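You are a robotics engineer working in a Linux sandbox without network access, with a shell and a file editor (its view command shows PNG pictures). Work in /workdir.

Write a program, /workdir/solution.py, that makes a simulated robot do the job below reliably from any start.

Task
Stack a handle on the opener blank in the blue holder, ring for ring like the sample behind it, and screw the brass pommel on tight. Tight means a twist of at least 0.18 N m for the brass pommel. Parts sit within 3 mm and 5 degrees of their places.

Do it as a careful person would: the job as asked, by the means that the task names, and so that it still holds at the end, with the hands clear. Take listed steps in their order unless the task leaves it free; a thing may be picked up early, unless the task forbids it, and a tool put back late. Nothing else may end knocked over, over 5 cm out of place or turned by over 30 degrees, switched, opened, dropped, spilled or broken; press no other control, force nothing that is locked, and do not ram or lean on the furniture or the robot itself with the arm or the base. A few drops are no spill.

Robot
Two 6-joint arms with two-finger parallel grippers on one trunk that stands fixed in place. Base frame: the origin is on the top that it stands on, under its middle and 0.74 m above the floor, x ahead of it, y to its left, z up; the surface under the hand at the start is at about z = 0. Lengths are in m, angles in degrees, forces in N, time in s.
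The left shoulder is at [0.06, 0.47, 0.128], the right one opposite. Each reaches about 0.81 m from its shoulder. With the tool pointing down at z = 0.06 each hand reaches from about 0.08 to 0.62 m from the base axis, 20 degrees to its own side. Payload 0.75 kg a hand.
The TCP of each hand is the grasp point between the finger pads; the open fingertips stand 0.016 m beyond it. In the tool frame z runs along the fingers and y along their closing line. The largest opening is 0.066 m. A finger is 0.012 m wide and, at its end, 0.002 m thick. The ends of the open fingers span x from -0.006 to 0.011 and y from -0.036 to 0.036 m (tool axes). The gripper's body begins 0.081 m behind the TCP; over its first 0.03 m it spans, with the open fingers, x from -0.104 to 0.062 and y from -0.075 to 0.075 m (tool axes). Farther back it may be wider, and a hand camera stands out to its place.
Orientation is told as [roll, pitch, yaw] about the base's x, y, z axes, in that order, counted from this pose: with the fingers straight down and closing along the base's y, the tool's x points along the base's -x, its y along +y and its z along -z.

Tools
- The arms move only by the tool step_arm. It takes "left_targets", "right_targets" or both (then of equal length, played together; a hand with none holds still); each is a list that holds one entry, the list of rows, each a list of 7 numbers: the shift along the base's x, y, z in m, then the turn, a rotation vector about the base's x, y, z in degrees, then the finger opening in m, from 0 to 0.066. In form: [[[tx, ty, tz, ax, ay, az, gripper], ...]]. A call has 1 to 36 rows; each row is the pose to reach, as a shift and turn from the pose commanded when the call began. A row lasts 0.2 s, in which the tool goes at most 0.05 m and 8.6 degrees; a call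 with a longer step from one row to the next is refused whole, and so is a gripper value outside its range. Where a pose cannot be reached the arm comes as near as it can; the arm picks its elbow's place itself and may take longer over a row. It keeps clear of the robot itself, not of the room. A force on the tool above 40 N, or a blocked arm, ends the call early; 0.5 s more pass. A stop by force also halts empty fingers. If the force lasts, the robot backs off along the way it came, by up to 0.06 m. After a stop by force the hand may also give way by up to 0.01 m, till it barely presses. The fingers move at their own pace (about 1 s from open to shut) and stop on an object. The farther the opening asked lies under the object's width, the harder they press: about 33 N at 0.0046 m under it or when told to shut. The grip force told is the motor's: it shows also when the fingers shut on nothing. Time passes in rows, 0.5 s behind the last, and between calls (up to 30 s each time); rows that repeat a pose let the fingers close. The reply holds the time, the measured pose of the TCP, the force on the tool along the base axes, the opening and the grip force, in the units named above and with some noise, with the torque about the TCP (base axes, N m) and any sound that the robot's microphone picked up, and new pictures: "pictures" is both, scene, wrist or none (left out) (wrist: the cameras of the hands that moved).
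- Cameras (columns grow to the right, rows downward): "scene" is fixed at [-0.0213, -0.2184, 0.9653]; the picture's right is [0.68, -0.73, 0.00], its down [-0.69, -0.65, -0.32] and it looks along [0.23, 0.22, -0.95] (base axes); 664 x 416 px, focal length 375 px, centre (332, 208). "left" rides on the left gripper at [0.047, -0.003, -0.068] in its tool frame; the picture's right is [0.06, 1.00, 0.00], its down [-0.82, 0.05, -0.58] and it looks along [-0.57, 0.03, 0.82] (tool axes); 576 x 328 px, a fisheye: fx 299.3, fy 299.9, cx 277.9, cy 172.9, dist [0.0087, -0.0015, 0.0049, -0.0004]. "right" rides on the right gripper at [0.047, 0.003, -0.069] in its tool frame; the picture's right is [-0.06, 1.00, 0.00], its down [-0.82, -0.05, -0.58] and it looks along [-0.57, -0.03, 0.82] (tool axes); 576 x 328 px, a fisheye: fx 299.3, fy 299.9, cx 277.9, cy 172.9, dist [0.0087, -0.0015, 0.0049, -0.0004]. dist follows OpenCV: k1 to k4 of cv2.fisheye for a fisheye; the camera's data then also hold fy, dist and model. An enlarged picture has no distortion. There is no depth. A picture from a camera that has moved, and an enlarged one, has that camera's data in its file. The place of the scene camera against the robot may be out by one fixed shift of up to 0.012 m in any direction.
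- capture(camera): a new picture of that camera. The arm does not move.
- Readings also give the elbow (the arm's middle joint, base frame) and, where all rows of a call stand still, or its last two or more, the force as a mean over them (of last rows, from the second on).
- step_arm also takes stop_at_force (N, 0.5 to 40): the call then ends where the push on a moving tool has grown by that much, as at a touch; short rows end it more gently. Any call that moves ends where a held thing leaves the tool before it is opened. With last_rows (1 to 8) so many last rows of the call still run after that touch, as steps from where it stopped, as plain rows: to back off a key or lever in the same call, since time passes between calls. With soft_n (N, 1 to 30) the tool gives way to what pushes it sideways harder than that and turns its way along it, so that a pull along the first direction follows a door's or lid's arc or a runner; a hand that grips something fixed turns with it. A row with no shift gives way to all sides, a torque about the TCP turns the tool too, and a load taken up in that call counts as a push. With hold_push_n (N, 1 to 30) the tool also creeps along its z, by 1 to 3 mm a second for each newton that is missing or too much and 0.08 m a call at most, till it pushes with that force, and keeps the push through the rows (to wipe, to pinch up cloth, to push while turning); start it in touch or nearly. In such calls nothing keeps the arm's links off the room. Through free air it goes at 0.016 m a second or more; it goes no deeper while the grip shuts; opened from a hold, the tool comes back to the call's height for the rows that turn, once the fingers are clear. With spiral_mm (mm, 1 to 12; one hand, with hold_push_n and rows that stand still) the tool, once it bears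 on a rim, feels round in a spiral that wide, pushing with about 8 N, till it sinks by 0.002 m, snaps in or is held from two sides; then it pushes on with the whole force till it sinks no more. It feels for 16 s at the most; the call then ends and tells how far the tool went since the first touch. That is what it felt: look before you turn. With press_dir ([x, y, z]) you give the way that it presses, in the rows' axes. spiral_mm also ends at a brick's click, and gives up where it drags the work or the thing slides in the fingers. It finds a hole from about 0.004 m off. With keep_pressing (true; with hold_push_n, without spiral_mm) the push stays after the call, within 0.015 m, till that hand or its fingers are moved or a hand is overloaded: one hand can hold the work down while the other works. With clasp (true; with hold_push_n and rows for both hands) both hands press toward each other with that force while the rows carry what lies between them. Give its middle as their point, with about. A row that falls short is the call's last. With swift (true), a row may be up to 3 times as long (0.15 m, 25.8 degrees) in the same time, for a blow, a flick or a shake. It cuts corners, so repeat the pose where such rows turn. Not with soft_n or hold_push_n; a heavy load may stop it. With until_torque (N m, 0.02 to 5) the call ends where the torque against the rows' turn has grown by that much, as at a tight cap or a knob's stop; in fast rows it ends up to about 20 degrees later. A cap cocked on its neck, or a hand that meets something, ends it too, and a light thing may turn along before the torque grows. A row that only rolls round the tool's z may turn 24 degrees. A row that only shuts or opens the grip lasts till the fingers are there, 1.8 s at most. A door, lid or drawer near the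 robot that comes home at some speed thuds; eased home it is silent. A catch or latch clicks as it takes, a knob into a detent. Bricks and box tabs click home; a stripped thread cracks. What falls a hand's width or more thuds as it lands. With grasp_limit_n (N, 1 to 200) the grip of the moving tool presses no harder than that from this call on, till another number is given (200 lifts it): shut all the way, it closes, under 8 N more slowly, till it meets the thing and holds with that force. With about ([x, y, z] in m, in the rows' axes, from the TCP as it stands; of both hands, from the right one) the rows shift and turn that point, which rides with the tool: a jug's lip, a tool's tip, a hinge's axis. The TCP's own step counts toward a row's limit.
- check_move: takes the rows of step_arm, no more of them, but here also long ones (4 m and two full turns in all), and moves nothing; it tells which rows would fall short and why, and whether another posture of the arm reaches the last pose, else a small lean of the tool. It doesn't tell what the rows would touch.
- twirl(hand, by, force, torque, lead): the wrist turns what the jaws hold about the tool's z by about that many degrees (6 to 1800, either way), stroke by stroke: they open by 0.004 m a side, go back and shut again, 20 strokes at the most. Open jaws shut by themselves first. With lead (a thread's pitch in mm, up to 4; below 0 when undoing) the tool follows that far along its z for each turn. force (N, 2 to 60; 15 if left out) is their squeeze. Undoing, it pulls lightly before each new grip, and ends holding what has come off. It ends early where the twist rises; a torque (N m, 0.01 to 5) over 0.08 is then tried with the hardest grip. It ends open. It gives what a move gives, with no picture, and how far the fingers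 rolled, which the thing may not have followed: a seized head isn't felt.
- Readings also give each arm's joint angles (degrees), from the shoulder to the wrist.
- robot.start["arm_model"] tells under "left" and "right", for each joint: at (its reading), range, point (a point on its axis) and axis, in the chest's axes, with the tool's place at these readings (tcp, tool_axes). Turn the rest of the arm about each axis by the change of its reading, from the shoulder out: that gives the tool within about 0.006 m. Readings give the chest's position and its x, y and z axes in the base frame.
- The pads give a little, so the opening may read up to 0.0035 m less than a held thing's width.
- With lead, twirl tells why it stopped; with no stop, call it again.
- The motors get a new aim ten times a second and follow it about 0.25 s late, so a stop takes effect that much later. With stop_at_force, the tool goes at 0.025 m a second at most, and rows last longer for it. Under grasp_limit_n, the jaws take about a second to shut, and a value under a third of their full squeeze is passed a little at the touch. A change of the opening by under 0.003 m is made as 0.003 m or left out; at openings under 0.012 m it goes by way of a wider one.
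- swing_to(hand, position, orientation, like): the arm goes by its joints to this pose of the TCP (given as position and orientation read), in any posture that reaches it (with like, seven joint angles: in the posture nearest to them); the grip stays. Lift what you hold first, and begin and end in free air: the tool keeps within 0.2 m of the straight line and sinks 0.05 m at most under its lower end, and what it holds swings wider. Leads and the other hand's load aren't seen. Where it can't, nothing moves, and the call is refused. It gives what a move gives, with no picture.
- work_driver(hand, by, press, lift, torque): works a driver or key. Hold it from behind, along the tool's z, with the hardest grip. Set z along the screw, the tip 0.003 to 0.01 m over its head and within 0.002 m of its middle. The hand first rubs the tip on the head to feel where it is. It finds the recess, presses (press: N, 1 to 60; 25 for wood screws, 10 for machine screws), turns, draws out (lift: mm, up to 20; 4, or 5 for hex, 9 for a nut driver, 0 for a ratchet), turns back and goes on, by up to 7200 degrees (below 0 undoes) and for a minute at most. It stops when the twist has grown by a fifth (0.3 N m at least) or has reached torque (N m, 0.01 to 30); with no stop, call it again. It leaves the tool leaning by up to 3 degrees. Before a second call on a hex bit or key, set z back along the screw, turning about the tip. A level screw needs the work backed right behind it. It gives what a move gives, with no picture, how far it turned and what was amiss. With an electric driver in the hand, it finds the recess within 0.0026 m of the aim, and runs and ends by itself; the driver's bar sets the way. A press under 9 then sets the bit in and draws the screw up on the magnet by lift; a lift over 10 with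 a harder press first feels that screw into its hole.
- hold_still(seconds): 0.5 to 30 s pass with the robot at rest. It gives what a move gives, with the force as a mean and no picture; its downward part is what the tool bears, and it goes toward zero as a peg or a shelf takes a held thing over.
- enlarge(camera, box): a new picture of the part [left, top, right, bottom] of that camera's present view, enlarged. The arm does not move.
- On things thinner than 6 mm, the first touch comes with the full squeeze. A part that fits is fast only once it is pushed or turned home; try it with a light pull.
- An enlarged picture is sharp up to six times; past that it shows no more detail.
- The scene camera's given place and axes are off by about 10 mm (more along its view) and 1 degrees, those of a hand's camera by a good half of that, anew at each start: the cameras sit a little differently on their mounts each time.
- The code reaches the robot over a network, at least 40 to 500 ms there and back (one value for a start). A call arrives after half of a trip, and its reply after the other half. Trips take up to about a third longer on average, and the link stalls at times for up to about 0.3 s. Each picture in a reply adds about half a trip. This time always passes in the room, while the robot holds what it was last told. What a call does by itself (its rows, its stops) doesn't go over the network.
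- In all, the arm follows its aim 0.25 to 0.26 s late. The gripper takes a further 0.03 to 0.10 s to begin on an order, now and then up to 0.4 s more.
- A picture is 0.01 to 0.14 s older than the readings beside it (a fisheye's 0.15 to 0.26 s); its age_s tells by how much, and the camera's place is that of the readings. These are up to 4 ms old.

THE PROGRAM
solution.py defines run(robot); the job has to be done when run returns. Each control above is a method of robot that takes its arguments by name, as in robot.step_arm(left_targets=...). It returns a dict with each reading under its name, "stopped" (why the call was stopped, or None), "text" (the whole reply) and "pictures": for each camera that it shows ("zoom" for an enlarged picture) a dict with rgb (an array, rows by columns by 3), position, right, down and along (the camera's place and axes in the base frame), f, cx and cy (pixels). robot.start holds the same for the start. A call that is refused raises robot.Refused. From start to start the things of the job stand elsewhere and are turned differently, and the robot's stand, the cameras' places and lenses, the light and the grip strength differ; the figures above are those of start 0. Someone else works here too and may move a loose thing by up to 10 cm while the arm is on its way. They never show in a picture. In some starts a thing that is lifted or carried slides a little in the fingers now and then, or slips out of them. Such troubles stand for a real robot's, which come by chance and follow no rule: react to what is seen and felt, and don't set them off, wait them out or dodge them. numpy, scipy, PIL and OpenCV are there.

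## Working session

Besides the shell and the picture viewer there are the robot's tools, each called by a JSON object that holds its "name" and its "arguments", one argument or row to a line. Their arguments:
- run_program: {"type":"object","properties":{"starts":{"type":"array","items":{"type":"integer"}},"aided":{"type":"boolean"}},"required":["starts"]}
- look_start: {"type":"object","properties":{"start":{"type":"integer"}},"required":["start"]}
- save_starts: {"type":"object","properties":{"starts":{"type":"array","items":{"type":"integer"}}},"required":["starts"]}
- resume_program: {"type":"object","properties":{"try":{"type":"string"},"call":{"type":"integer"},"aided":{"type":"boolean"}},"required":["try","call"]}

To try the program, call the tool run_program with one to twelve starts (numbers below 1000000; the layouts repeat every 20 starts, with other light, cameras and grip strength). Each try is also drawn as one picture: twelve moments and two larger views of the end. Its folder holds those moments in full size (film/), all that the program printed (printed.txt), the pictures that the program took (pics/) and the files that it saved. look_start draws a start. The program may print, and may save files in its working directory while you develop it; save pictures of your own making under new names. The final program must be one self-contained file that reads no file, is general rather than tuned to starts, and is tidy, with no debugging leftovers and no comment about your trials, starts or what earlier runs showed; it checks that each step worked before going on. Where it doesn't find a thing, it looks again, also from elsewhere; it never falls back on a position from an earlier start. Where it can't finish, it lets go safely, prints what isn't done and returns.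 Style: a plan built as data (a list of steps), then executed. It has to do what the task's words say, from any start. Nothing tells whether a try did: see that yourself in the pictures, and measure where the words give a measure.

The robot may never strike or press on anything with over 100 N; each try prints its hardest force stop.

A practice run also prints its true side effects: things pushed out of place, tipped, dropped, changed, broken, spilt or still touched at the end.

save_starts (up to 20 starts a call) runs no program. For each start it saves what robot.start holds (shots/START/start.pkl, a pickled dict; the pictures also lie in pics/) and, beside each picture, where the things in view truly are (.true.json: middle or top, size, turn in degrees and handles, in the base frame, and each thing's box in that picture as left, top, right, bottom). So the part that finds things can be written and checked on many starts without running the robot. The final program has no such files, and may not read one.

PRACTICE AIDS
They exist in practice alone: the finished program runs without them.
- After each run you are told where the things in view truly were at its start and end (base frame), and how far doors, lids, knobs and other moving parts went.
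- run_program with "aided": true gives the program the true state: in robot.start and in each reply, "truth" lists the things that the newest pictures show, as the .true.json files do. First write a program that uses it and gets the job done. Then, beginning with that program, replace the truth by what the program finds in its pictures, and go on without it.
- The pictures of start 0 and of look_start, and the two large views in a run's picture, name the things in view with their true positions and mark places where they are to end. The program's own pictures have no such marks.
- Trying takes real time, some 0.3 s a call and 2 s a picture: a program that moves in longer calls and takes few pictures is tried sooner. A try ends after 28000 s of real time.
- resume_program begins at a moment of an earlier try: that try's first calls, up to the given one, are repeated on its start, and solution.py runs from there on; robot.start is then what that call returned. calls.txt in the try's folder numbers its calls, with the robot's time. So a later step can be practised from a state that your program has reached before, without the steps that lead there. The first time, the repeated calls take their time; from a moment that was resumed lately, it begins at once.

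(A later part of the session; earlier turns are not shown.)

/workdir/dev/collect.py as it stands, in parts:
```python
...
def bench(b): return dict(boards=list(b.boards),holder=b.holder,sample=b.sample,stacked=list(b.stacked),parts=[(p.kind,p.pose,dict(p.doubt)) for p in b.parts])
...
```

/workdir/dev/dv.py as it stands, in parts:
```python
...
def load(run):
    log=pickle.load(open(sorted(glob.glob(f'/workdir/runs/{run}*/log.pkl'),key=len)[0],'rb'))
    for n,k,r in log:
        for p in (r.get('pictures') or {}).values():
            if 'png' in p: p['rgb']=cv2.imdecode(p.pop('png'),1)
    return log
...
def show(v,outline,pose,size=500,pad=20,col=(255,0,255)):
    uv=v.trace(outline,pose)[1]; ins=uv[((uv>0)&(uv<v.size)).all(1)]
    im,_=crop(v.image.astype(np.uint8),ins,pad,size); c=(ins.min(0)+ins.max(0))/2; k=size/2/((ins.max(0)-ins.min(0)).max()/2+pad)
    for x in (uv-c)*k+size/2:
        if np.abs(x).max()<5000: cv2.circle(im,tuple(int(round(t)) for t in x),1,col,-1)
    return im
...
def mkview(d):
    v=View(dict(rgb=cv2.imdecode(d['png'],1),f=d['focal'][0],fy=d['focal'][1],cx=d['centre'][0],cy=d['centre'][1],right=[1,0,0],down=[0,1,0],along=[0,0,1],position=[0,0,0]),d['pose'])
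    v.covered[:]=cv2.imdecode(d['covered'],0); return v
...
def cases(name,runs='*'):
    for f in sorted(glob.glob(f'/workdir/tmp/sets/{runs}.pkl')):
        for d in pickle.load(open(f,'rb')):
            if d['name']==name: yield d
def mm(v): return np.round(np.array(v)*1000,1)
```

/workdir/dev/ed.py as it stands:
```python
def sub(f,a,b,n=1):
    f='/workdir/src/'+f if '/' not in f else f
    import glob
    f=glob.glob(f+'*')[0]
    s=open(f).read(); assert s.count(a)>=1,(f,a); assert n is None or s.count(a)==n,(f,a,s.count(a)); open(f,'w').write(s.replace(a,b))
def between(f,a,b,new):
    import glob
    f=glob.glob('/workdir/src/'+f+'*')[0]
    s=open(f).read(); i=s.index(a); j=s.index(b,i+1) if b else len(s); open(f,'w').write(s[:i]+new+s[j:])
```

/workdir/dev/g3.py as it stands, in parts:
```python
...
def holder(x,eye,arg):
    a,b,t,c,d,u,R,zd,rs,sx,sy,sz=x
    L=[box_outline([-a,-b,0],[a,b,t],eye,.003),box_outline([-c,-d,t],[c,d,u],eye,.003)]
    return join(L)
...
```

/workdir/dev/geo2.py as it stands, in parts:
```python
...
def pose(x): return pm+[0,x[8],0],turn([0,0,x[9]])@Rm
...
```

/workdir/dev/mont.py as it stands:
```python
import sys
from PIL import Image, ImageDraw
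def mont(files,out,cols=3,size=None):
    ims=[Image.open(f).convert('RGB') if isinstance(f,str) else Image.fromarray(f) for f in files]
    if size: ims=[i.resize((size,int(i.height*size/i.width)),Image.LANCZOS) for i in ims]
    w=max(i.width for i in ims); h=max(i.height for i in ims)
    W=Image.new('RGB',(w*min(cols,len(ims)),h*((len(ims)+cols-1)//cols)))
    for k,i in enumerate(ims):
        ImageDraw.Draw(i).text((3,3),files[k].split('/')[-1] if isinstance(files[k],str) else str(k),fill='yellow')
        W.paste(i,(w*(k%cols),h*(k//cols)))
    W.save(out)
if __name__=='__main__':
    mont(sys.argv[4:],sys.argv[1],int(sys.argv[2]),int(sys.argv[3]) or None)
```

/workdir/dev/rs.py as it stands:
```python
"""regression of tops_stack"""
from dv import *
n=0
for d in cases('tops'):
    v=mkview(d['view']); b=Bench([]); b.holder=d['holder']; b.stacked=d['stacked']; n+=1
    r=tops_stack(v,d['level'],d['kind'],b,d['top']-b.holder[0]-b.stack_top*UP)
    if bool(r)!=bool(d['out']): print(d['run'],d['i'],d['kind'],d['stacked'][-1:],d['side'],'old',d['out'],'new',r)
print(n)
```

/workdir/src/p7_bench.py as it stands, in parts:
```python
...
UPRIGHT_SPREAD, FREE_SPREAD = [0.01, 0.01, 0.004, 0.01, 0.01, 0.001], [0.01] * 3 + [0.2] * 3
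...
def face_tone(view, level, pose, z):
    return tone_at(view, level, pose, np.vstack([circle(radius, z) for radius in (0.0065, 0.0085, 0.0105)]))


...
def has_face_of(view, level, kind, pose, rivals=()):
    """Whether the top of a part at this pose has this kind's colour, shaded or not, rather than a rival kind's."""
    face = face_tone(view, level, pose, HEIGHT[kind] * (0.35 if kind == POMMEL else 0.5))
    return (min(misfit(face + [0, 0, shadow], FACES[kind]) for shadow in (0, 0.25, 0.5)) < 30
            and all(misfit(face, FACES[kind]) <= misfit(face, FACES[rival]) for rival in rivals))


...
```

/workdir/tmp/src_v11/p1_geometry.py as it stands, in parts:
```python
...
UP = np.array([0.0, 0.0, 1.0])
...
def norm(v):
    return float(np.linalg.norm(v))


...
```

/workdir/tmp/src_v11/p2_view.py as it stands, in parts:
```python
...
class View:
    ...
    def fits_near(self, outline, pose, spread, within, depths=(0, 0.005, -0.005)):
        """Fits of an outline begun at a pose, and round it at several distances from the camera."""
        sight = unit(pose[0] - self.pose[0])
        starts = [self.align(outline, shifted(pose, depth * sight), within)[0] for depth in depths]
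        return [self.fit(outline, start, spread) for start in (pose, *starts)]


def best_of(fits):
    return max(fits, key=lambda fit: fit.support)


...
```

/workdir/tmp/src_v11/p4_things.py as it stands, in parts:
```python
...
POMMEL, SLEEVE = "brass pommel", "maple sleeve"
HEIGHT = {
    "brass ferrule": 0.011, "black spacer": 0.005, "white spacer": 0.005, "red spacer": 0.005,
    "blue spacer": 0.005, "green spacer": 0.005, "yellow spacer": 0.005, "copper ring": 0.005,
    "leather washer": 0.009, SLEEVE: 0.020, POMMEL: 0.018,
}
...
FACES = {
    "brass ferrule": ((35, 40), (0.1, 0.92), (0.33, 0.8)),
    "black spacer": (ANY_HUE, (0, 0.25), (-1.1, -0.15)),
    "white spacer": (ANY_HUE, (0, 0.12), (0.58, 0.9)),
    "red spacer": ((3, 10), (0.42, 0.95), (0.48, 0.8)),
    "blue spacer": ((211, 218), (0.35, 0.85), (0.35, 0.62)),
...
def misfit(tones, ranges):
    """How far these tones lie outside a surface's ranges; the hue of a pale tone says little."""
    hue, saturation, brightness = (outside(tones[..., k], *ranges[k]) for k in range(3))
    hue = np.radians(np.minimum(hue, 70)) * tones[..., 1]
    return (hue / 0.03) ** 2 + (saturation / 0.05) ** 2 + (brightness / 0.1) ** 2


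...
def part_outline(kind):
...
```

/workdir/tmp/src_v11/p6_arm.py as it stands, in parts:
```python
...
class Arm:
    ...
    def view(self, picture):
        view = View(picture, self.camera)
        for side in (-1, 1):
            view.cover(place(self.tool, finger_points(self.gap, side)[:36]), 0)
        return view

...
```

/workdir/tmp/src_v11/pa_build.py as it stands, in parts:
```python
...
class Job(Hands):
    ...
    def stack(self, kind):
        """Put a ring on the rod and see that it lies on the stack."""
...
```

```bash
cd /workdir/dev; export OMP_NUM_THREADS=1; ls ../tmp/sets | head -100 | tr '\n' ' '; cat dv.py | head -60; grep -n "FACES" -A14 ../src/p4*.py | head -50
```

```text
018_start1.pkl 018_start3.pkl 026_start20.pkl 026_start24.pkl 026_start27.pkl 026_start34.pkl 027_start2.pkl 027_start5.pkl 028_start22.pkl 028_start25.pkl 028_start26.pkl 028_start28.pkl 029_start29.pkl 029_start31.pkl 029_start32.pkl 030_start33.pkl 030_start35.pkl 030_start50.pkl 030_start51.pkl 031_start36.pkl 031_start53.pkl 031_start55.pkl 031_start70.pkl 032_start37.pkl 032_start38.pkl 032_start39.pkl 032_start49.pkl 032_start52.pkl 034_start40.pkl 034_start41.pkl 034_start42.pkl 034_start43.pkl 034_start44.pkl 034_start45.pkl 034_start46.pkl 034_start47.pkl 034_start48.pkl 034_start54.pkl 034_start58.pkl 034_start71.pkl 036_start21.pkl 036_start23.pkl 036_start41.pkl 036_start43.pkl 036_start59.pkl 036_start60.pkl import sys,pickle,glob,json,time
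sys.path.insert(0,'/workdir/dev')
from mont import mont
for f in sorted(glob.glob('/workdir/src/p*.py')): exec(compile(open(f).read(),f,'exec'))
np.set_printoptions(precision=4,suppress=True,linewidth=220)
def load(run):
    log=pickle.load(open(sorted(glob.glob(f'/workdir/runs/{run}*/log.pkl'),key=len)[0],'rb'))
    for n,k,r in log:
        for p in (r.get('pictures') or {}).values():
            if 'png' in p: p['rgb']=cv2.imdecode(p.pop('png'),1)
    return log
class End(BaseException): pass
class Replay:
    class Refused(Exception): pass
    def __init__(s,log): s.log=log; s.start=log[0][2]; s.i=0
    def __getattr__(s,n):
        def f(**k):
            s.i+=1
            if s.i>=len(s.log) or s.log[s.i][0]!=n: raise End(f'{s.i} {n}')
            if 'refused' in s.log[s.i][2]: raise s.Refused(s.log[s.i][2]['refused'])
            return s.log[s.i][2]
        return f
def pics(log): return [(i,c,p) for i,(n,k,r) in enumerate(log) for c,p in (r.get('pictures') or {}).items()]
def start(s): return pickle.load(open(f'/workdir/shots/{s}/start.pkl','rb'))
def truth(s):
    T={}
    for f in glob.glob(f'/workdir/shots/{s}/pics/*.true.json'):
        d=json.load(open(f)); d=d if isinstance(d,list) else d.get('things',d)
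        for t in d: T[(t['name'],tuple(t['centre']))]=t
    return list(T.values())
def draw(v,uv,col=(255,0,255),scale=1,im=None):
    im=cv2.resize(v.image.astype(np.uint8),None,fx=scale,fy=scale,interpolation=cv2.INTER_CUBIC) if im is None else im
    for x in uv:
        if np.abs(x).max()<5000: cv2.circle(im,tuple(int(k) for k in np.round((x+.5)*scale-.5)),1 if scale>1 else 0,col,-1)
    return im
def crop(im,uv,pad=20,size=500):
    c=(uv.min(0)+uv.max(0))/2; h=(uv.max(0)-uv.min(0)).max()/2+pad; k=size/2/h
    M=np.array([[k,0,size/2-k*c[0]],[0,k,size/2-k*c[1]]]); return cv2.warpAffine(im,M,(size,size),flags=cv2.INTER_CUBIC),uv*k+M[:,2]
def show(v,outline,pose,size=500,pad=20,col=(255,0,255)):
    uv=v.trace(outline,pose)[1]; ins=uv[((uv>0)&(uv<v.size)).all(1)]
    im,_=crop(v.image.astype(np.uint8),ins,pad,size); c=(ins.min(0)+ins.max(0))/2; k=size/2/((ins.max(0)-ins.min(0)).max()/2+pad)
    for x in (uv-c)*k+size/2:
        if np.abs(x).max()<5000: cv2.circle(im,tuple(int(round(t)) for t in x),1,col,-1)
    return im
def fitdims(D,model,x,sig,reaches=(6,6,4,4,3,3,2,2,2)):
    """D: list of [view,pose,spread,arg]; model(x,eye,arg)->outline ; joint refinement"""
    x=np.array(x,float); x0=x.copy(); P0=[d[1] for d in D]; n=len(x)
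    for reach in reaches:
        rows=[];rhs=[];W=[]
        for k,(v,pose,sp,arg) in enumerate(D):
            ol=lambda e,x=x:model(x,e,arg); off,uv,nr=v.trace(ol,pose); d,w=v.edges(uv,nr,reach)
            J=np.zeros((len(d),n+6*len(D))); g=((v.project(pose[0]+off+1e-5*np.eye(3)[:,None])-uv)*nr).sum(2).T/1e-5
            J[:,n+6*k:n+6*k+6]=np.c_[g,np.cross(off,g)]
            for i in range(n):
                for e in (1e-7,-1e-7):
                    o2=v.trace(lambda ey:model(x+np.eye(n)[i]*e,ey,arg),pose)[0]
                    if len(o2)==len(off): J[:,i]=((o2-off)*g).sum(1)/e; break
            rows.append(J);rhs.append(d);W.append(w)
        J=np.vstack(rows);d=np.concatenate(rhs);w=np.concatenate(W)
        S=np.diag(1/np.concatenate([np.ones(n)*sig]+[dd[2] for dd in D])**2); e0=np.concatenate([x0-x]+[difference(p,dd[1]) for p,dd in zip(P0,D)]); t=np.zeros(J.shape[1])
20:SURFACES = {
21-    "table": ((80, 150), (0.11, 0.3), (-0.4, 0.25)),
22-    "wood": ((27, 37), (0.2, 0.45), (0.4, 0.8)),
23-    "holder": ((203, 213), (0.35, 0.65), (-0.3, 0.4)),
24-    "brass": ((35, 42), (0.5, 0.95), (0.1, 0.65)),
25-    "pale": (ANY_HUE, (0, 0.13), (0.05, 1)),
26-    "grey": (ANY_HUE, (0, 0.1), (-0.8, -0.1)),
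27-    "dark": (ANY_HUE, (0, 0.3), (-3, -1.05)),
28-}
29:FACES = {
30-    "brass ferrule": ((35, 40), (0.1, 0.92), (0.33, 0.8)),
31-    "black spacer": (ANY_HUE, (0, 0.25), (-1.1, -0.15)),
32-    "white spacer": (ANY_HUE, (0, 0.12), (0.58, 0.9)),
33-    "red spacer": ((3, 10), (0.42, 0.95), (0.48, 0.8)),
34-    "blue spacer": ((211, 218), (0.35, 0.85), (0.35, 0.62)),
35-    "green spacer": ((112, 130), (0.24, 0.6), (0.28, 0.5)),
36-    "yellow spacer": ((38, 42), (0.45, 0.8), (0.62, 0.9)),
37-    "copper ring": ((19, 25), (0.12, 0.85), (0.4, 0.86)),
38-    "leather washer": ((19, 24), (0.5, 0.76), (-0.1, 0.3)),
39-    SLEEVE: ((30, 35), (0.2, 0.4), (0.52, 0.8)),
40-    POMMEL: ((35, 41), (0.45, 0.87), (0.25, 0.68)),
41-}
42-FLANKS = {
43-    "brass ferrule": ((34, 49), (0.8, 1), (-0.3, 0.6)),
--
56:ANY_SIDE = {kind: [(min(face[0], flank[0]), max(face[1], flank[1])) for face, flank in zip(FACES[kind], FLANKS[kind])]
57-            for kind in HEIGHT}
58-# Tones that give a part away from afar, and those of the table, the holder and the wood in light or shade.
59-PATCHES = {**ANY_SIDE, "white spacer": (ANY_HUE, (0, 0.14), (0.45, 0.9)), "brass ferrule": ANY_SIDE[POMMEL],
60-           "copper ring": ((19, 27), (0.5, 0.92), (0.25, 0.86))}
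61-GROUNDS = (((60, 160), (0.11, 0.5), (-1.3, 0.25)), ((195, 211), (0.3, 0.8), (-2, 0.4)),
62-           ((27, 38), (0.2, 0.62), (-0.7, 0.8)))
63-# The usual colours of the table and of the flanks in a finished handle, where the metals mirror the table.
64-TABLE_COLOUR = np.array([82, 100, 79])
65-STACKED_COLOURS = {
66-    "brass ferrule": (105, 78, 8), "black spacer": (27, 25, 22), "white spacer": (200, 197, 188),
67-    "red spacer": (167, 20, 3), "blue spacer": (12, 80, 145), "green spacer": (45, 120, 42),
68-    "yellow spacer": (220, 160, 12), "copper ring": (113, 60, 13), "leather washer": (87, 46, 19),
69-    SLEEVE: (188, 154, 103), POMMEL: (129, 96, 18),
70-}
```

```bash
cd /workdir/dev; export OMP_NUM_THREADS=1; cat > d29.py <<'E'
from dv import *
PAT=["brass ferrule","black spacer","red spacer","white spacer","leather washer","leather washer","copper ring",SLEEVE,"copper ring","leather washer","leather washer","white spacer","blue spacer","black spacer"]
rows=[]
for d in cases('tops','0[23]*'):
    n=len(d['stacked'])
    if n>=len(PAT) or PAT[n]!=d['kind']: continue
    v=mkview(d['view'])
    for neg in (0,1):
        if neg and (n+1>=len(PAT)): continue
        kind=PAT[n+neg]; below=PAT[n+neg-1] if n+neg else None
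        top=d['top']+neg*HEIGHT[PAT[n]]*UP
        middle=top+HEIGHT[kind]/2*UP
        fit=best_of(v.fits_near(part_outline(kind),(middle,np.eye(3)),UPRIGHT_SPREAD,0.008)); miss=fit.pose[0]-middle
        face=face_tone(v,d['level'],fit.pose,HEIGHT[kind]/2)
        own=min(misfit(face+[0,0,s],FACES[kind]) for s in (0,.25,.5))
        rows.append(dict(run=d['run'],i=d['i'],neg=neg,kind=kind,below=below,side=d['side'],out=d['out'],s=fit.support,miss=miss,face=face,shaded=own,own=misfit(face,FACES[kind]),rival=misfit(face,FACES[below]) if below else 1e9))
pickle.dump(rows,open('../tmp/d29.pkl','wb')); print(len(rows))
E
time python3 d29.py; python3 - <<'E'
import pickle,numpy as np
R=pickle.load(open('/workdir/tmp/d29.pkl','rb'))
print([ (k,) for k in {r['kind'] for r in R}])
for r in R:
    geo=r['s']>.62 and np.linalg.norm(r['miss'][:2])<.008 and abs(r['miss'][2])<.0045 and r['shaded']<30
    if r['neg'] and geo or (not r['neg'] and (not geo or r['own']>r['rival'])):
        print('NEG' if r['neg'] else 'pos',r['run'],r['i'],r['kind'],'on',r['below'],r['side'],r['out'],'s%.2f'%r['s'],(r['miss']*1000).round(1),r['face'].round(2),'own %.1f rival %.1f'%(r['own'],r['rival']))
E
```

```text
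1099
[('white spacer',), ('black spacer',), ('leather washer',), ('copper ring',), ('blue spacer',), ('red spacer',), ('maple sleeve',), ('brass ferrule',)]
pos 026_start24 160 maple sleeve on copper ring False True s0.88 [-0.   0.  -0.8] [35.39  0.56  0.28] own 16.4 rival 13.0
pos 026_start34 184 maple sleeve on copper ring False True s0.80 [ 0.9 -0.1 -0.9] [31.93  0.61  0.13] own 33.4 rival 13.4
pos 028_start22 169 maple sleeve on copper ring False True s0.86 [-0.6  0.2 -0.4] [33.63  0.53  0.43] own 7.6 rival 7.1
pos 029_start29 185 maple sleeve on copper ring True False s0.40 [ 0.5 -1.8 -1.1] [1.4969e+02 2.1000e-01 1.0000e-01] own 92.0 rival 83.3
pos 029_start29 187 maple sleeve on copper ring True True s0.55 [-4.  -7.6  2.1] [50.23  0.14  0.13] own 18.5 rival 11.8
pos 029_start29 206 copper ring on maple sleeve False True s0.47 [-9.  -2.1  1.9] [37.47  0.18  0.63] own 1.7 rival 0.2
pos 029_start29 224 leather washer on copper ring False False s0.48 [14.4 -1.9  3.5] [ 1.2495e+02  1.1000e-01 -3.4000e-01] own 86.9 rival 75.7
pos 029_start29 226 leather washer on copper ring True False s0.30 [ 8.2  7.2 -2.9] [1.4807e+02 2.0000e-01 2.0000e-02] own 103.5 rival 82.2
pos 029_start29 228 leather washer on copper ring True False s0.54 [-6.2 -7.5 -8.4] [23.5   0.46  0.  ] own 0.7 rival 15.7
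pos 029_start29 230 leather washer on copper ring True False s0.56 [-10.5  -6.3   4.8] [38.25  0.14  0.61] own 63.1 rival 1.1
pos 029_start29 248 leather washer on copper ring True False s0.31 [ -6.7  -8.  -12.8] [1.4215e+02 1.6000e-01 1.4000e-01] own 89.1 rival 49.9
pos 029_start29 250 leather washer on copper ring True False s0.53 [-3.2 -7.8 -1. ] [ 2.0071e+02  1.0000e-01 -9.8000e-01] own 158.0 rival 208.3
pos 029_start29 252 leather washer on copper ring True False s0.56 [-7.6  3.9  8.8] [37.71  0.14  0.61] own 61.5 rival 1.1
pos 029_start29 284 leather washer on copper ring False False s0.82 [  1.1   0.1 -11.7] [26.12  0.44 -0.36] own 8.4 rival 57.8
pos 029_start29 286 leather washer on copper ring True False s0.82 [-0.5  1.1 -8.3] [20.86  0.47  0.03] own 0.3 rival 13.6
pos 029_start29 288 leather washer on copper ring True False s0.82 [ 1.8  0.8 -9.7] [23.74  0.59 -0.04] own 0.0 rival 19.5
pos 029_start29 290 leather washer on copper ring True False s0.84 [ 2.4  2.1 -8.2] [18.53  0.35  0.21] own 9.5 rival 3.5
pos 029_start31 46 brass ferrule on None True False s0.64 [  2.5   3.6 -13.1] [32.19  0.15  0.23] own 1.1 rival 1000000000.0
pos 029_start31 48 brass ferrule on None True False s0.63 [  0.1   5.1 -14.4] [31.33  0.1   0.42] own 0.0 rival 1000000000.0
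pos 029_start31 50 brass ferrule on None True False s0.64 [  7.3   2.1 -15.8] [31.31  0.19  0.25] own 0.8 rival 1000000000.0
pos 029_start32 53 black spacer on brass ferrule True False s0.72 [-0.8  1.9 -1.8] [38.54  0.59  0.62] own 105.5 rival 0.0
pos 029_start32 55 black spacer on brass ferrule True False s0.74 [-0.   0.7 -2.4] [38.61  0.77  0.42] own 142.5 rival 0.0
pos 029_start32 57 black spacer on brass ferrule True False s0.73 [ 0.8  3.4 -0.2] [36.75  0.17  0.81] own 92.3 rival 0.0
pos 029_start32 293 leather washer on copper ring True False s0.69 [-0.3  0.4 -6.9] [23.12  0.63  0.6 ] own 9.2 rival 0.0
pos 029_start32 295 leather washer on copper ring True False s0.70 [ 0.7  0.1 -6.4] [24.64  0.77  0.46] own 2.8 rival 0.0
pos 029_start32 297 leather washer on copper ring True False s0.67 [ 0.5  0.3 -6.6] [20.61  0.21  0.85] own 65.2 rival 0.0
pos 029_start32 377 white spacer on leather washer True False s0.67 [ 1.1 -0.4 -3.7] [24.26  0.57  0.15] own 100.0 rival 0.0
pos 029_start32 379 white spacer on leather washer True False s0.66 [ 3.8 -0.5 -3.8] [24.07  0.67  0.19] own 134.4 rival 0.0
pos 029_start32 381 white spacer on leather washer True False s0.69 [ 1.4  1.3 -2.3] [22.11  0.43  0.25] own 48.8 rival 2.1
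pos 029_start32 432 blue spacer on white spacer True False s0.84 [-1.5  3.9 -1.4] [39.96  0.06  0.69] own 40.0 rival 0.0
pos 029_start32 434 blue spacer on white spacer True False s0.85 [-0.2  1.2 -1.8] [41.3   0.06  0.84] own 44.3 rival 0.0
pos 029_start32 436 blue spacer on white spacer True False s0.84 [ 1.7  5.5 -0.6] [42.06  0.05  0.77] own 42.2 rival 0.0
pos 030_start50 174 maple sleeve on copper ring False True s0.85 [-0.1  1.3 -0.8] [33.31  0.49  0.22] own 12.3 rival 8.9
pos 031_start70 172 maple sleeve on copper ring False True s0.89 [-0.4  0.4 -1. ] [31.44  0.45  0.27] own 7.3 rival 4.6
pos 032_start39 188 maple sleeve on copper ring False True s0.90 [-1.3 -1.8 -0.3] [32.65  0.55  0.55] own 8.6 rival 5.9
pos 032_start49 167 maple sleeve on copper ring False True s0.88 [ 0.5 -1.4 -0.8] [34.29  0.56  0.34] own 13.5 rival 9.5
pos 034_start44 187 maple sleeve on copper ring False True s0.86 [ 0.2 -0.3 -1.2] [3.343e+01 6.000e-01 2.000e-02] own 41.7 rival 23.3
pos 034_start47 204 maple sleeve on copper ring False True s0.82 [-0.  -0.7 -1.5] [32.49  0.61  0.5 ] own 17.1 rival 7.0
pos 034_start54 207 maple sleeve on copper ring False True s0.84 [ 0.5  0.1 -1. ] [33.34  0.63  0.31] own 24.9 rival 10.0
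pos 034_start71 174 copper ring on leather washer False False s0.87 [-0.2  0.2 -0.5] [22.64  0.65  0.33] own 0.5 rival 0.1
pos 034_start71 176 copper ring on leather washer True False s0.79 [ 0.3 -0.1  1.4] [22.39  0.64  0.19] own 4.4 rival 0.0
pos 034_start71 196 maple sleeve on copper ring False True s0.86 [-0.   0.5 -0.5] [32.77  0.37  0.31] own 4.5 rival 3.7
pos 036_start23 172 maple sleeve on copper ring False True s0.87 [ 0.   0.4 -0.9] [33.76  0.57  0.5 ] own 11.8 rival 8.5
pos 036_start43 153 copper ring on leather washer False False s0.88 [ 0.1 -0.2 -0.6] [23.52  0.58  0.31] own 0.8 rival 0.0
pos 036_start43 155 copper ring on leather washer True False s0.88 [-0.3 -0.9  2.1] [25.57  0.65  0.28] own 1.6 rival 0.3
pos 036_start59 150 copper ring on leather washer False False s0.88 [-0.6 -0.9 -0.4] [24.1   0.75  0.35] own 0.3 rival 0.2
pos 036_start60 146 copper ring on leather washer False False s0.89 [-0.3 -0.3 -0.5] [23.    0.64  0.31] own 0.7 rival 0.0
pos 036_start60 148 copper ring on leather washer True False s0.81 [ 0.1 -0.8  1.9] [22.58  0.62  0.3 ] own 0.9 rival 0.0
real	1m5.570s
user	1m3.989s
sys	0m1.099s
```

```bash
cd /workdir/dev; grep -n "^HEIGHT" -A4 ../src/p4*.py; python3 - <<'E'
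import pickle,numpy as np
R=pickle.load(open('/workdir/tmp/d29.pkl','rb'))
for k in ("copper ring",):
  for b in ("leather washer","maple sleeve"):
    for neg in (0,1):
        X=[r for r in R if r['kind']==k and r['below']==b and r['neg']==neg and (neg==0 or r['out'])]
        print(k,b,neg,len(X),'dz',np.percentile([r['miss'][2]*1000 for r in X],[0,5,50,95,100]).round(1),'s',np.percentile([r['s'] for r in X],[0,50,100]).round(2),'own-rival',np.percentile([r['own']-r['rival'] for r in X],[0,5,50,95,100]).round(1))
for r in R:
    if r['neg'] and r['out'] and r['s']>.55 and abs(r['miss'][2])<.0055 and r['shaded']<40: print(r['run'],r['i'],r['kind'],'on',r['below'],r['side'],'s%.2f'%r['s'],(r['miss']*1000).round(1),r['face'].round(2),'own %.1f rival %.1f'%(r['own'],r['rival']))
E
```

```text
6:HEIGHT = {
7-    "brass ferrule": 0.011, "black spacer": 0.005, "white spacer": 0.005, "red spacer": 0.005,
8-    "blue spacer": 0.005, "green spacer": 0.005, "yellow spacer": 0.005, "copper ring": 0.005,
9-    "leather washer": 0.009, SLEEVE: 0.020, POMMEL: 0.018,
10-}
copper ring leather washer 0 46 dz [-1.7 -1.5 -0.7  2.1  2.9] s [0.79 0.87 0.9 ] own-rival [-15.8 -10.1  -3.2   0.9   4.4]
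copper ring leather washer 1 39 dz [-6.2 -6.1 -5.4 -4.9 -4.7] s [0.66 0.74 0.79] own-rival [37.5 46.  63.6 80.6 84.1]
copper ring maple sleeve 0 38 dz [-1.6 -1.4 -1.  -0.2  1.9] s [0.47 0.87 0.91] own-rival [-90.6 -80.7 -48.6 -16.1   1.4]
copper ring maple sleeve 1 38 dz [-8.5 -6.8 -5.9 -5.3 -5.2] s [0.61 0.79 0.85] own-rival [-20.  -15.8   1.    6.6   9.4]
026_start20 128 copper ring on leather washer False s0.76 [ 0.1 -0.4 -5.4] [22.5   0.67 -0.55] own 90.7 rival 20.5
026_start24 122 copper ring on leather washer False s0.79 [ 0.1  0.1 -5.4] [24.88  0.73 -0.61] own 101.7 rival 26.0
026_start27 119 copper ring on leather washer False s0.71 [-1.8  0.4 -5.3] [23.19  0.62 -0.57] own 93.9 rival 22.0
028_start22 169 copper ring on maple sleeve False s0.79 [-0.6  0.2 -5.3] [33.77  0.53  0.43] own 7.4 rival 7.6
028_start28 157 maple sleeve on copper ring False s0.55 [ -3.7 -12.5   3.7] [33.38  0.22  0.48] own 0.1 rival 1.1
029_start29 155 copper ring on leather washer False s0.75 [ 0.1 -1.2 -5.5] [20.15  0.6  -0.5 ] own 80.8 rival 15.9
030_start33 130 copper ring on leather washer False s0.77 [-0.7  0.3 -5.3] [21.29  0.59 -0.39] own 62.7 rival 8.5
031_start53 130 copper ring on leather washer False s0.70 [ 0.9  0.1 -5.3] [21.42  0.6  -0.46] own 74.0 rival 13.0
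031_start55 135 copper ring on leather washer False s0.77 [ 0.1  0.2 -4.9] [21.45  0.66 -0.22] own 39.1 rival 1.6
031_start55 171 copper ring on maple sleeve False s0.77 [-0.4  0.  -5.3] [32.51  0.48  0.41] own 4.4 rival 3.8
031_start70 135 copper ring on leather washer False s0.79 [-1.5  1.  -5.2] [17.07  0.42 -0.34] own 54.3 rival 8.6
032_start37 130 copper ring on leather washer False s0.68 [ 0.1 -1.1 -5.5] [23.85  0.63 -0.69] own 119.1 rival 35.0
032_start38 128 copper ring on leather washer False s0.75 [-0.7 -0.2 -5.3] [21.85  0.66 -0.43] own 68.4 rival 10.7
032_start39 133 copper ring on leather washer False s0.77 [-0.5 -1.2 -4.7] [22.02  0.69 -0.31] own 50.4 rival 4.4
032_start39 150 maple sleeve on copper ring False s0.62 [-10.2   4.5  -4.5] [30.21  0.44  0.57] own 0.6 rival 1.8
032_start39 188 copper ring on maple sleeve False s0.81 [-1.3 -2.  -5.2] [32.6   0.55  0.55] own 5.8 rival 8.6
032_start52 155 maple sleeve on copper ring False s0.64 [8.5 5.6 4.7] [54.34  0.31 -0.23] own 68.6 rival 67.9
032_start52 248 blue spacer on white spacer False s0.89 [ 0.2 -1.2 -5.3] [44.63  0.07  0.38] own 39.5 rival 3.9
034_start40 146 copper ring on leather washer False s0.66 [ 0.2  0.2 -5.3] [21.42  0.6  -0.5 ] own 81.8 rival 16.4
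034_start40 185 copper ring on maple sleeve False s0.73 [ 0.2 -0.2 -5.2] [35.47  0.5   0.4 ] own 9.4 rival 5.8
034_start41 133 copper ring on leather washer False s0.78 [ 0.5 -0.1 -5.4] [24.32  0.69 -0.49] own 78.3 rival 14.9
034_start41 150 maple sleeve on copper ring False s0.63 [ 8.5 10.5 -4.2] [38.54  0.33  0.13] own 16.0 rival 14.4
034_start42 138 copper ring on leather washer False s0.76 [-0.3 -0.3 -5.2] [23.26  0.72 -0.55] own 90.1 rival 20.2
034_start44 151 maple sleeve on copper ring False s0.57 [3.  7.2 1.7] [57.36  0.25 -0.33] own 82.4 rival 74.9
034_start47 147 copper ring on leather washer False s0.72 [-1.   0.5 -4.9] [24.55  0.71 -0.35] own 55.6 rival 6.1
034_start54 134 copper ring on leather washer False s0.68 [ 0.1 -0.7 -5.4] [22.97  0.67 -0.57] own 93.8 rival 21.9
034_start58 168 copper ring on maple sleeve False s0.77 [-0.3 -0.5 -5.5] [37.83  0.49  0.5 ] own 13.6 rival 4.2
034_start71 155 copper ring on leather washer False s0.75 [-0.1  0.5 -5.3] [21.71  0.66 -0.58] own 95.5 rival 22.8
036_start21 132 copper ring on leather washer False s0.73 [ 0.4 -0.8 -5.4] [23.72  0.57 -0.39] own 62.7 rival 8.5
036_start41 129 copper ring on leather washer False s0.78 [ 0.2 -0.6 -5.2] [23.47  0.68 -0.37] own 59.6 rival 7.4
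036_start41 147 maple sleeve on copper ring False s0.57 [ 8.9  5.7 -3.6] [32.22  0.49  0.49] own 3.5 rival 4.3
036_start43 132 copper ring on leather washer False s0.76 [-0.2  0.4 -5.2] [23.33  0.58 -0.58] own 96.6 rival 23.3
036_start43 176 copper ring on maple sleeve False s0.80 [ 0.1 -0.2 -5.3] [40.11  0.33  0.22] own 11.7 rival 9.9
036_start59 132 copper ring on leather washer False s0.75 [-1.3 -0.6 -5.1] [21.52  0.66 -0.54] own 87.9 rival 19.1
036_start60 129 copper ring on leather washer False s0.77 [ 0.2 -0.3 -5.2] [19.96  0.58 -0.47] own 76.5 rival 14.0
036_start60 167 copper ring on maple sleeve False s0.81 [-0.2 -0.4 -5.3] [35.33  0.42  0.21] own 10.1 rival 9.8
```

```bash
cd /workdir/dev; export OMP_NUM_THREADS=1; python3 - <<'E'
from ed import *
between('p7','def has_face_of','def unrolled','''def has_face_of(view, level, kind, pose, rivals=(), leeway=0):
    """Whether the top of a part at this pose has this kind's colour, shaded or not, rather than a rival kind's."""
    face = face_tone(view, level, pose, HEIGHT[kind] * (0.35 if kind == POMMEL else 0.5))
    return (min(misfit(face + [0, 0, shadow], FACES[kind]) for shadow in (0, 0.25, 0.5)) < 30
            and all(misfit(face, FACES[kind]) <= misfit(face, FACES[rival]) + leeway for rival in rivals))


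def tops_stack(view, level, kind, bench, drift=0):
    """Whether the picture shows one more ring, of this kind, lying on the stack.

    The lower a thin ring seems to lie, the more clearly its colour has to tell it from the ring below.
    """
    middle = bench.holder[0] + drift + (bench.stack_top + HEIGHT[kind] / 2) * UP
    fit = best_of(view.fits_near(part_outline(kind), (middle, np.eye(3)), UPRIGHT_SPREAD, 0.008))
    miss = fit.pose[0] - middle
    below = bench.stacked[-1:] if HEIGHT[kind] < 0.006 else ()
    return (fit.support > 0.62 and norm(miss[:2]) < 0.008 and abs(miss[2]) < 0.0045
            and has_face_of(view, level, kind, fit.pose, below, 2000 * (miss[2] + 0.002)))


''')
E
python3 rs.py; cat tq.py | head -30; ls ../runs | tail -15
```

```text
029_start29 187 maple sleeve ['copper ring'] True old True new False
029_start29 206 copper ring ['maple sleeve'] False old True new False
030_start33 165 white spacer ['copper ring'] False old False new True
034_start71 174 copper ring ['leather washer'] False old False new True
034_start71 176 copper ring ['leather washer'] True old False new True
036_start43 153 copper ring ['leather washer'] False old False new True
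036_start43 155 copper ring ['leather washer'] True old False new True
036_start59 150 copper ring ['leather washer'] False old False new True
036_start60 146 copper ring ['leather washer'] False old False new True
036_start60 148 copper ring ['leather washer'] True old False new True
570
from dv import *
L=load(sys.argv[1]); side='left'; n0=int(sys.argv[2])
for i,(n,k,r) in enumerate(L):
    for h in('left','right'):
        if h+'_targets' in k or k.get('hand')==h: side=h
    if i<len(L)-n0 or 't' not in r or side+'_position' not in r: continue
    rows=k.get(side+'_targets',[[]])[0]
    print(i,side[0],len(rows),'rot %.0f'%(rows[-1][5] if rows else 0),mm(r[side+'_position']),'q6 %.1f'%r[side+'_joint angles'][6],'F',np.round(r[side+'_contact_force']).astype(int),'T',r[side+'_wrist_torque'],'gap %.1f g%.0f'%(r[side+'_finger_gap']*1000,r[side+'_gripper_force']),(r['stopped'] or '')[:0]+('STOP' if r['stopped'] else ''))
034_start71
035_start43
035_start56
036_start21
036_start23
036_start41
036_start43
036_start57
036_start59
036_start60
036_start62
036_start64
036_start65
036_start66
036_start75
```

```bash
cd /workdir/dev; export OMP_NUM_THREADS=1; cat > d30.py <<'E'
from dv import *
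ims=[]
for d in cases('tops','030_start33*'):
    if d['i'] in (165,167,169):
        v=mkview(d['view']); kind=d['kind']; middle=d['top']+HEIGHT[kind]/2*UP
        fit=best_of(v.fits_near(part_outline(kind),(middle,np.eye(3)),UPRIGHT_SPREAD,0.008)); miss=fit.pose[0]-middle
        face=face_tone(v,d['level'],fit.pose,HEIGHT[kind]/2)
        print(d['i'],kind,d['stacked'],d['out'],fit.support,mm(miss),face,misfit(face,FACES[kind]),misfit(face,FACES[d['stacked'][-1]]))
        ims.append(show(v,part_outline(kind),fit.pose,400,60))
mont(ims,'/workdir/tmp/m.png',3,400)
E
python3 d30.py; python3 tq.py 036_start41 45; cat ../runs/036_start41/printed.txt | head -20
```

```text
165 white spacer ['brass ferrule', 'black spacer', 'red spacer', 'white spacer', 'leather washer', 'leather washer', 'copper ring'] False 0.8469264293839339 [-0.3  0.7 -1.1] [34.9211  0.0472  0.4073] 2.9816887 2.1960511
395 l 1 rot 0 [ 98.6  48.2 204.6] q6 162.4 F [1 1 0] T [0.17, -0.02, -0.04] gap 25.2 g30 
396 l 23 rot -205 [ 99.2  47.4 204.5] q6 -42.1 F [0 2 0] T [-0.19, -0.08, 0.06] gap 24.9 g30 
397 l 1 rot 0 [ 99.1  47.3 204.4] q6 -42.4 F [ 1 -3  2] T [0.23, 0.0, 0.0] gap 39.8 g0 
398 l 9 rot 205 [ 98.   47.5 204.3] q6 161.9 F [ 0 -1  1] T [0.13, 0.0, 0.03] gap 39.8 g0 
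400 l 1 rot -1 [ 99.1  48.4 200.5] q6 161.8 F [-1 -6  3] T [0.2, 0.04, 0.0] gap 39.8 g0 
401 l 1 rot -0 [100.7  48.8 200.8] q6 161.4 F [-1  6 -5] T [-0.18, -0.05, 0.04] gap 39.8 g0 
402 l 1 rot 0 [100.2  49.  202.3] q6 161.6 F [ 0  6 -5] T [-0.25, 0.05, -0.04] gap 39.8 g0 
403 l 1 rot 0 [100.1  49.1 202.9] q6 161.6 F [0 5 0] T [-0.2, -0.04, -0.02] gap 24.6 g30 
404 l 23 rot -204 [101.   48.7 203.2] q6 120.8 F [0 3 0] T [-0.22, 0.0, -0.2] gap 24.6 g30 STOP
405 l 0 rot 0 [101.   48.7 203.1] q6 120.9 F [ 0 -1  0] T [0.06, 0.0, -0.03] gap 24.6 g30 
406 l 1 rot 0 [101.   48.7 203.2] q6 120.9 F [-1  1 -1] T [-0.09, -0.03, 0.0] gap 39.8 g0 
407 l 2 rot 42 [101.   48.6 203.3] q6 162.0 F [ 0 -4  2] T [0.21, 0.02, -0.01] gap 39.8 g0 
409 l 1 rot -0 [ 99.6  47.5 203.5] q6 162.4 F [ 0  2 -2] T [0.18, -0.02, 0.01] gap 39.8 g0 
410 l 1 rot 0 [ 99.5  47.2 203.8] q6 162.4 F [0 5 0] T [-0.01, -0.04, 0.03] gap 25.2 g30 
411 l 1 rot -3 [ 99.5  47.1 204. ] q6 160.3 F [0 5 0] T [0.12, -0.01, 0.19] gap 25.2 g29 
412 l 1 rot -3 [ 99.4  47.  204. ] q6 157.1 F [ 0  3 -1] T [0.13, -0.05, 0.13] gap 25.2 g30 
413 l 1 rot -3 [ 99.4  46.5 204.1] q6 154.0 F [0 0 0] T [0.21, -0.03, 0.07] gap 24.9 g30 
414 l 1 rot 0 [ 99.5  46.  204.1] q6 153.7 F [0 0 0] T [0.2, -0.02, 0.01] gap 39.8 g0 
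415 l 1 rot -1 [ 99.5  46.  204.5] q6 152.9 F [ 0  7 -5] T [-0.23, -0.03, 0.02] gap 39.8 g0 
417 l 1 rot 0 [100.   48.  202.4] q6 152.5 F [  1 -11   3] T [0.22, 0.07, 0.03] gap 39.8 g0 
418 l 1 rot 0 [100.   48.1 202.7] q6 152.5 F [  0 -11   4] T [0.22, -0.07, 0.02] gap 24.9 g30 
419 l 1 rot -3 [100.4  48.1 202.7] q6 149.8 F [ 0 -5 -1] T [-0.17, 0.12, 0.03] gap 24.6 g30 
420 l 1 rot -3 [100.8  48.3 202.8] q6 147.3 F [ 0 -7  1] T [-0.08, -0.06, 0.15] gap 24.6 g30 
421 l 1 rot -3 [101.   48.4 202.8] q6 144.4 F [ 0 -6  0] T [-0.05, -0.05, 0.19] gap 24.6 g30 
422 l 1 rot -3 [101.3  48.6 202.8] q6 141.3 F [ 2 -9  2] T [0.13, 0.13, 0.17] gap 24.6 g30 
423 l 1 rot -3 [101.3  48.7 202.8] q6 138.6 F [ 1 -6  0] T [-0.1, -0.08, 0.23] gap 24.6 g30 
424 l 1 rot -3 [101.3  48.8 202.9] q6 135.4 F [ 1 -8  1] T [0.07, -0.07, 0.24] gap 24.6 g30 
425 l 1 rot -3 [101.1  48.9 202.8] q6 132.6 F [ 0 -8  0] T [0.1, -0.08, 0.26] gap 24.6 g30 
426 l 1 rot -3 [101.2  49.  202.8] q6 129.6 F [ 0 -8  0] T [0.13, -0.06, 0.27] gap 24.6 g30 
427 l 1 rot -3 [101.2  49.1 202.8] q6 126.6 F [ 0 -4  0] T [0.0, -0.09, 0.27] gap 24.6 g30 
428 l 1 rot -3 [101.3  49.1 202.8] q6 123.7 F [ 1 -5 -1] T [0.06, -0.09, 0.27] gap 24.6 g30 
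429 l 1 rot -3 [101.4  49.2 202.9] q6 121.0 F [ 0 -5 -1] T [0.03, -0.08, 0.33] gap 24.6 g30 
430 l 1 rot 0 [101.3  49.2 203. ] q6 119.7 F [ 1 -3 -1] T [-0.08, -0.04, 0.05] gap 39.8 g0 
431 l 2 rot 33 [101.   49.3 203.2] q6 152.1 F [ 0 -3  0] T [-0.06, 0.05, 0.03] gap 39.8 g0 
433 l 1 rot 0 [100.9  49.2 203.6] q6 152.4 F [ 1 -3  0] T [-0.07, 0.05, 0.0] gap 39.8 g0 
434 l 4 rot 0 [100.9  48.6 227.8] q6 152.4 F [-1  9 -4] T [-0.19, -0.02, 0.01] gap 39.8 g0 
435 l 22 rot -144 [ 78.4 174.2 236. ] q6 7.9 F [ 1 -6  4] T [0.17, 0.05, 0.04] gap 65.8 g0 
436 l 4 rot -5 [ 77.2 178.7 233.1] q6 2.0 F [ 1 -5  3] T [0.23, -0.04, 0.04] gap 65.8 g0 
438 l 15 rot 85 [279.6 470.2 308.7] q6 -0.1 F [-5  0 -6] T [0.03, -0.22, -0.02] gap 65.8 g0 
stack ring 14 (black spacer): no black spacer is found within reach
stack ring 14 (black spacer): the black spacer doesn't keep its place
stack ring 14 (black spacer): the black spacer isn't where it was
tighten the pommel: the twist rose to only 0.16 N m
The handle is stacked and its pommel is tight; the wrist read 0.30 N m.
```

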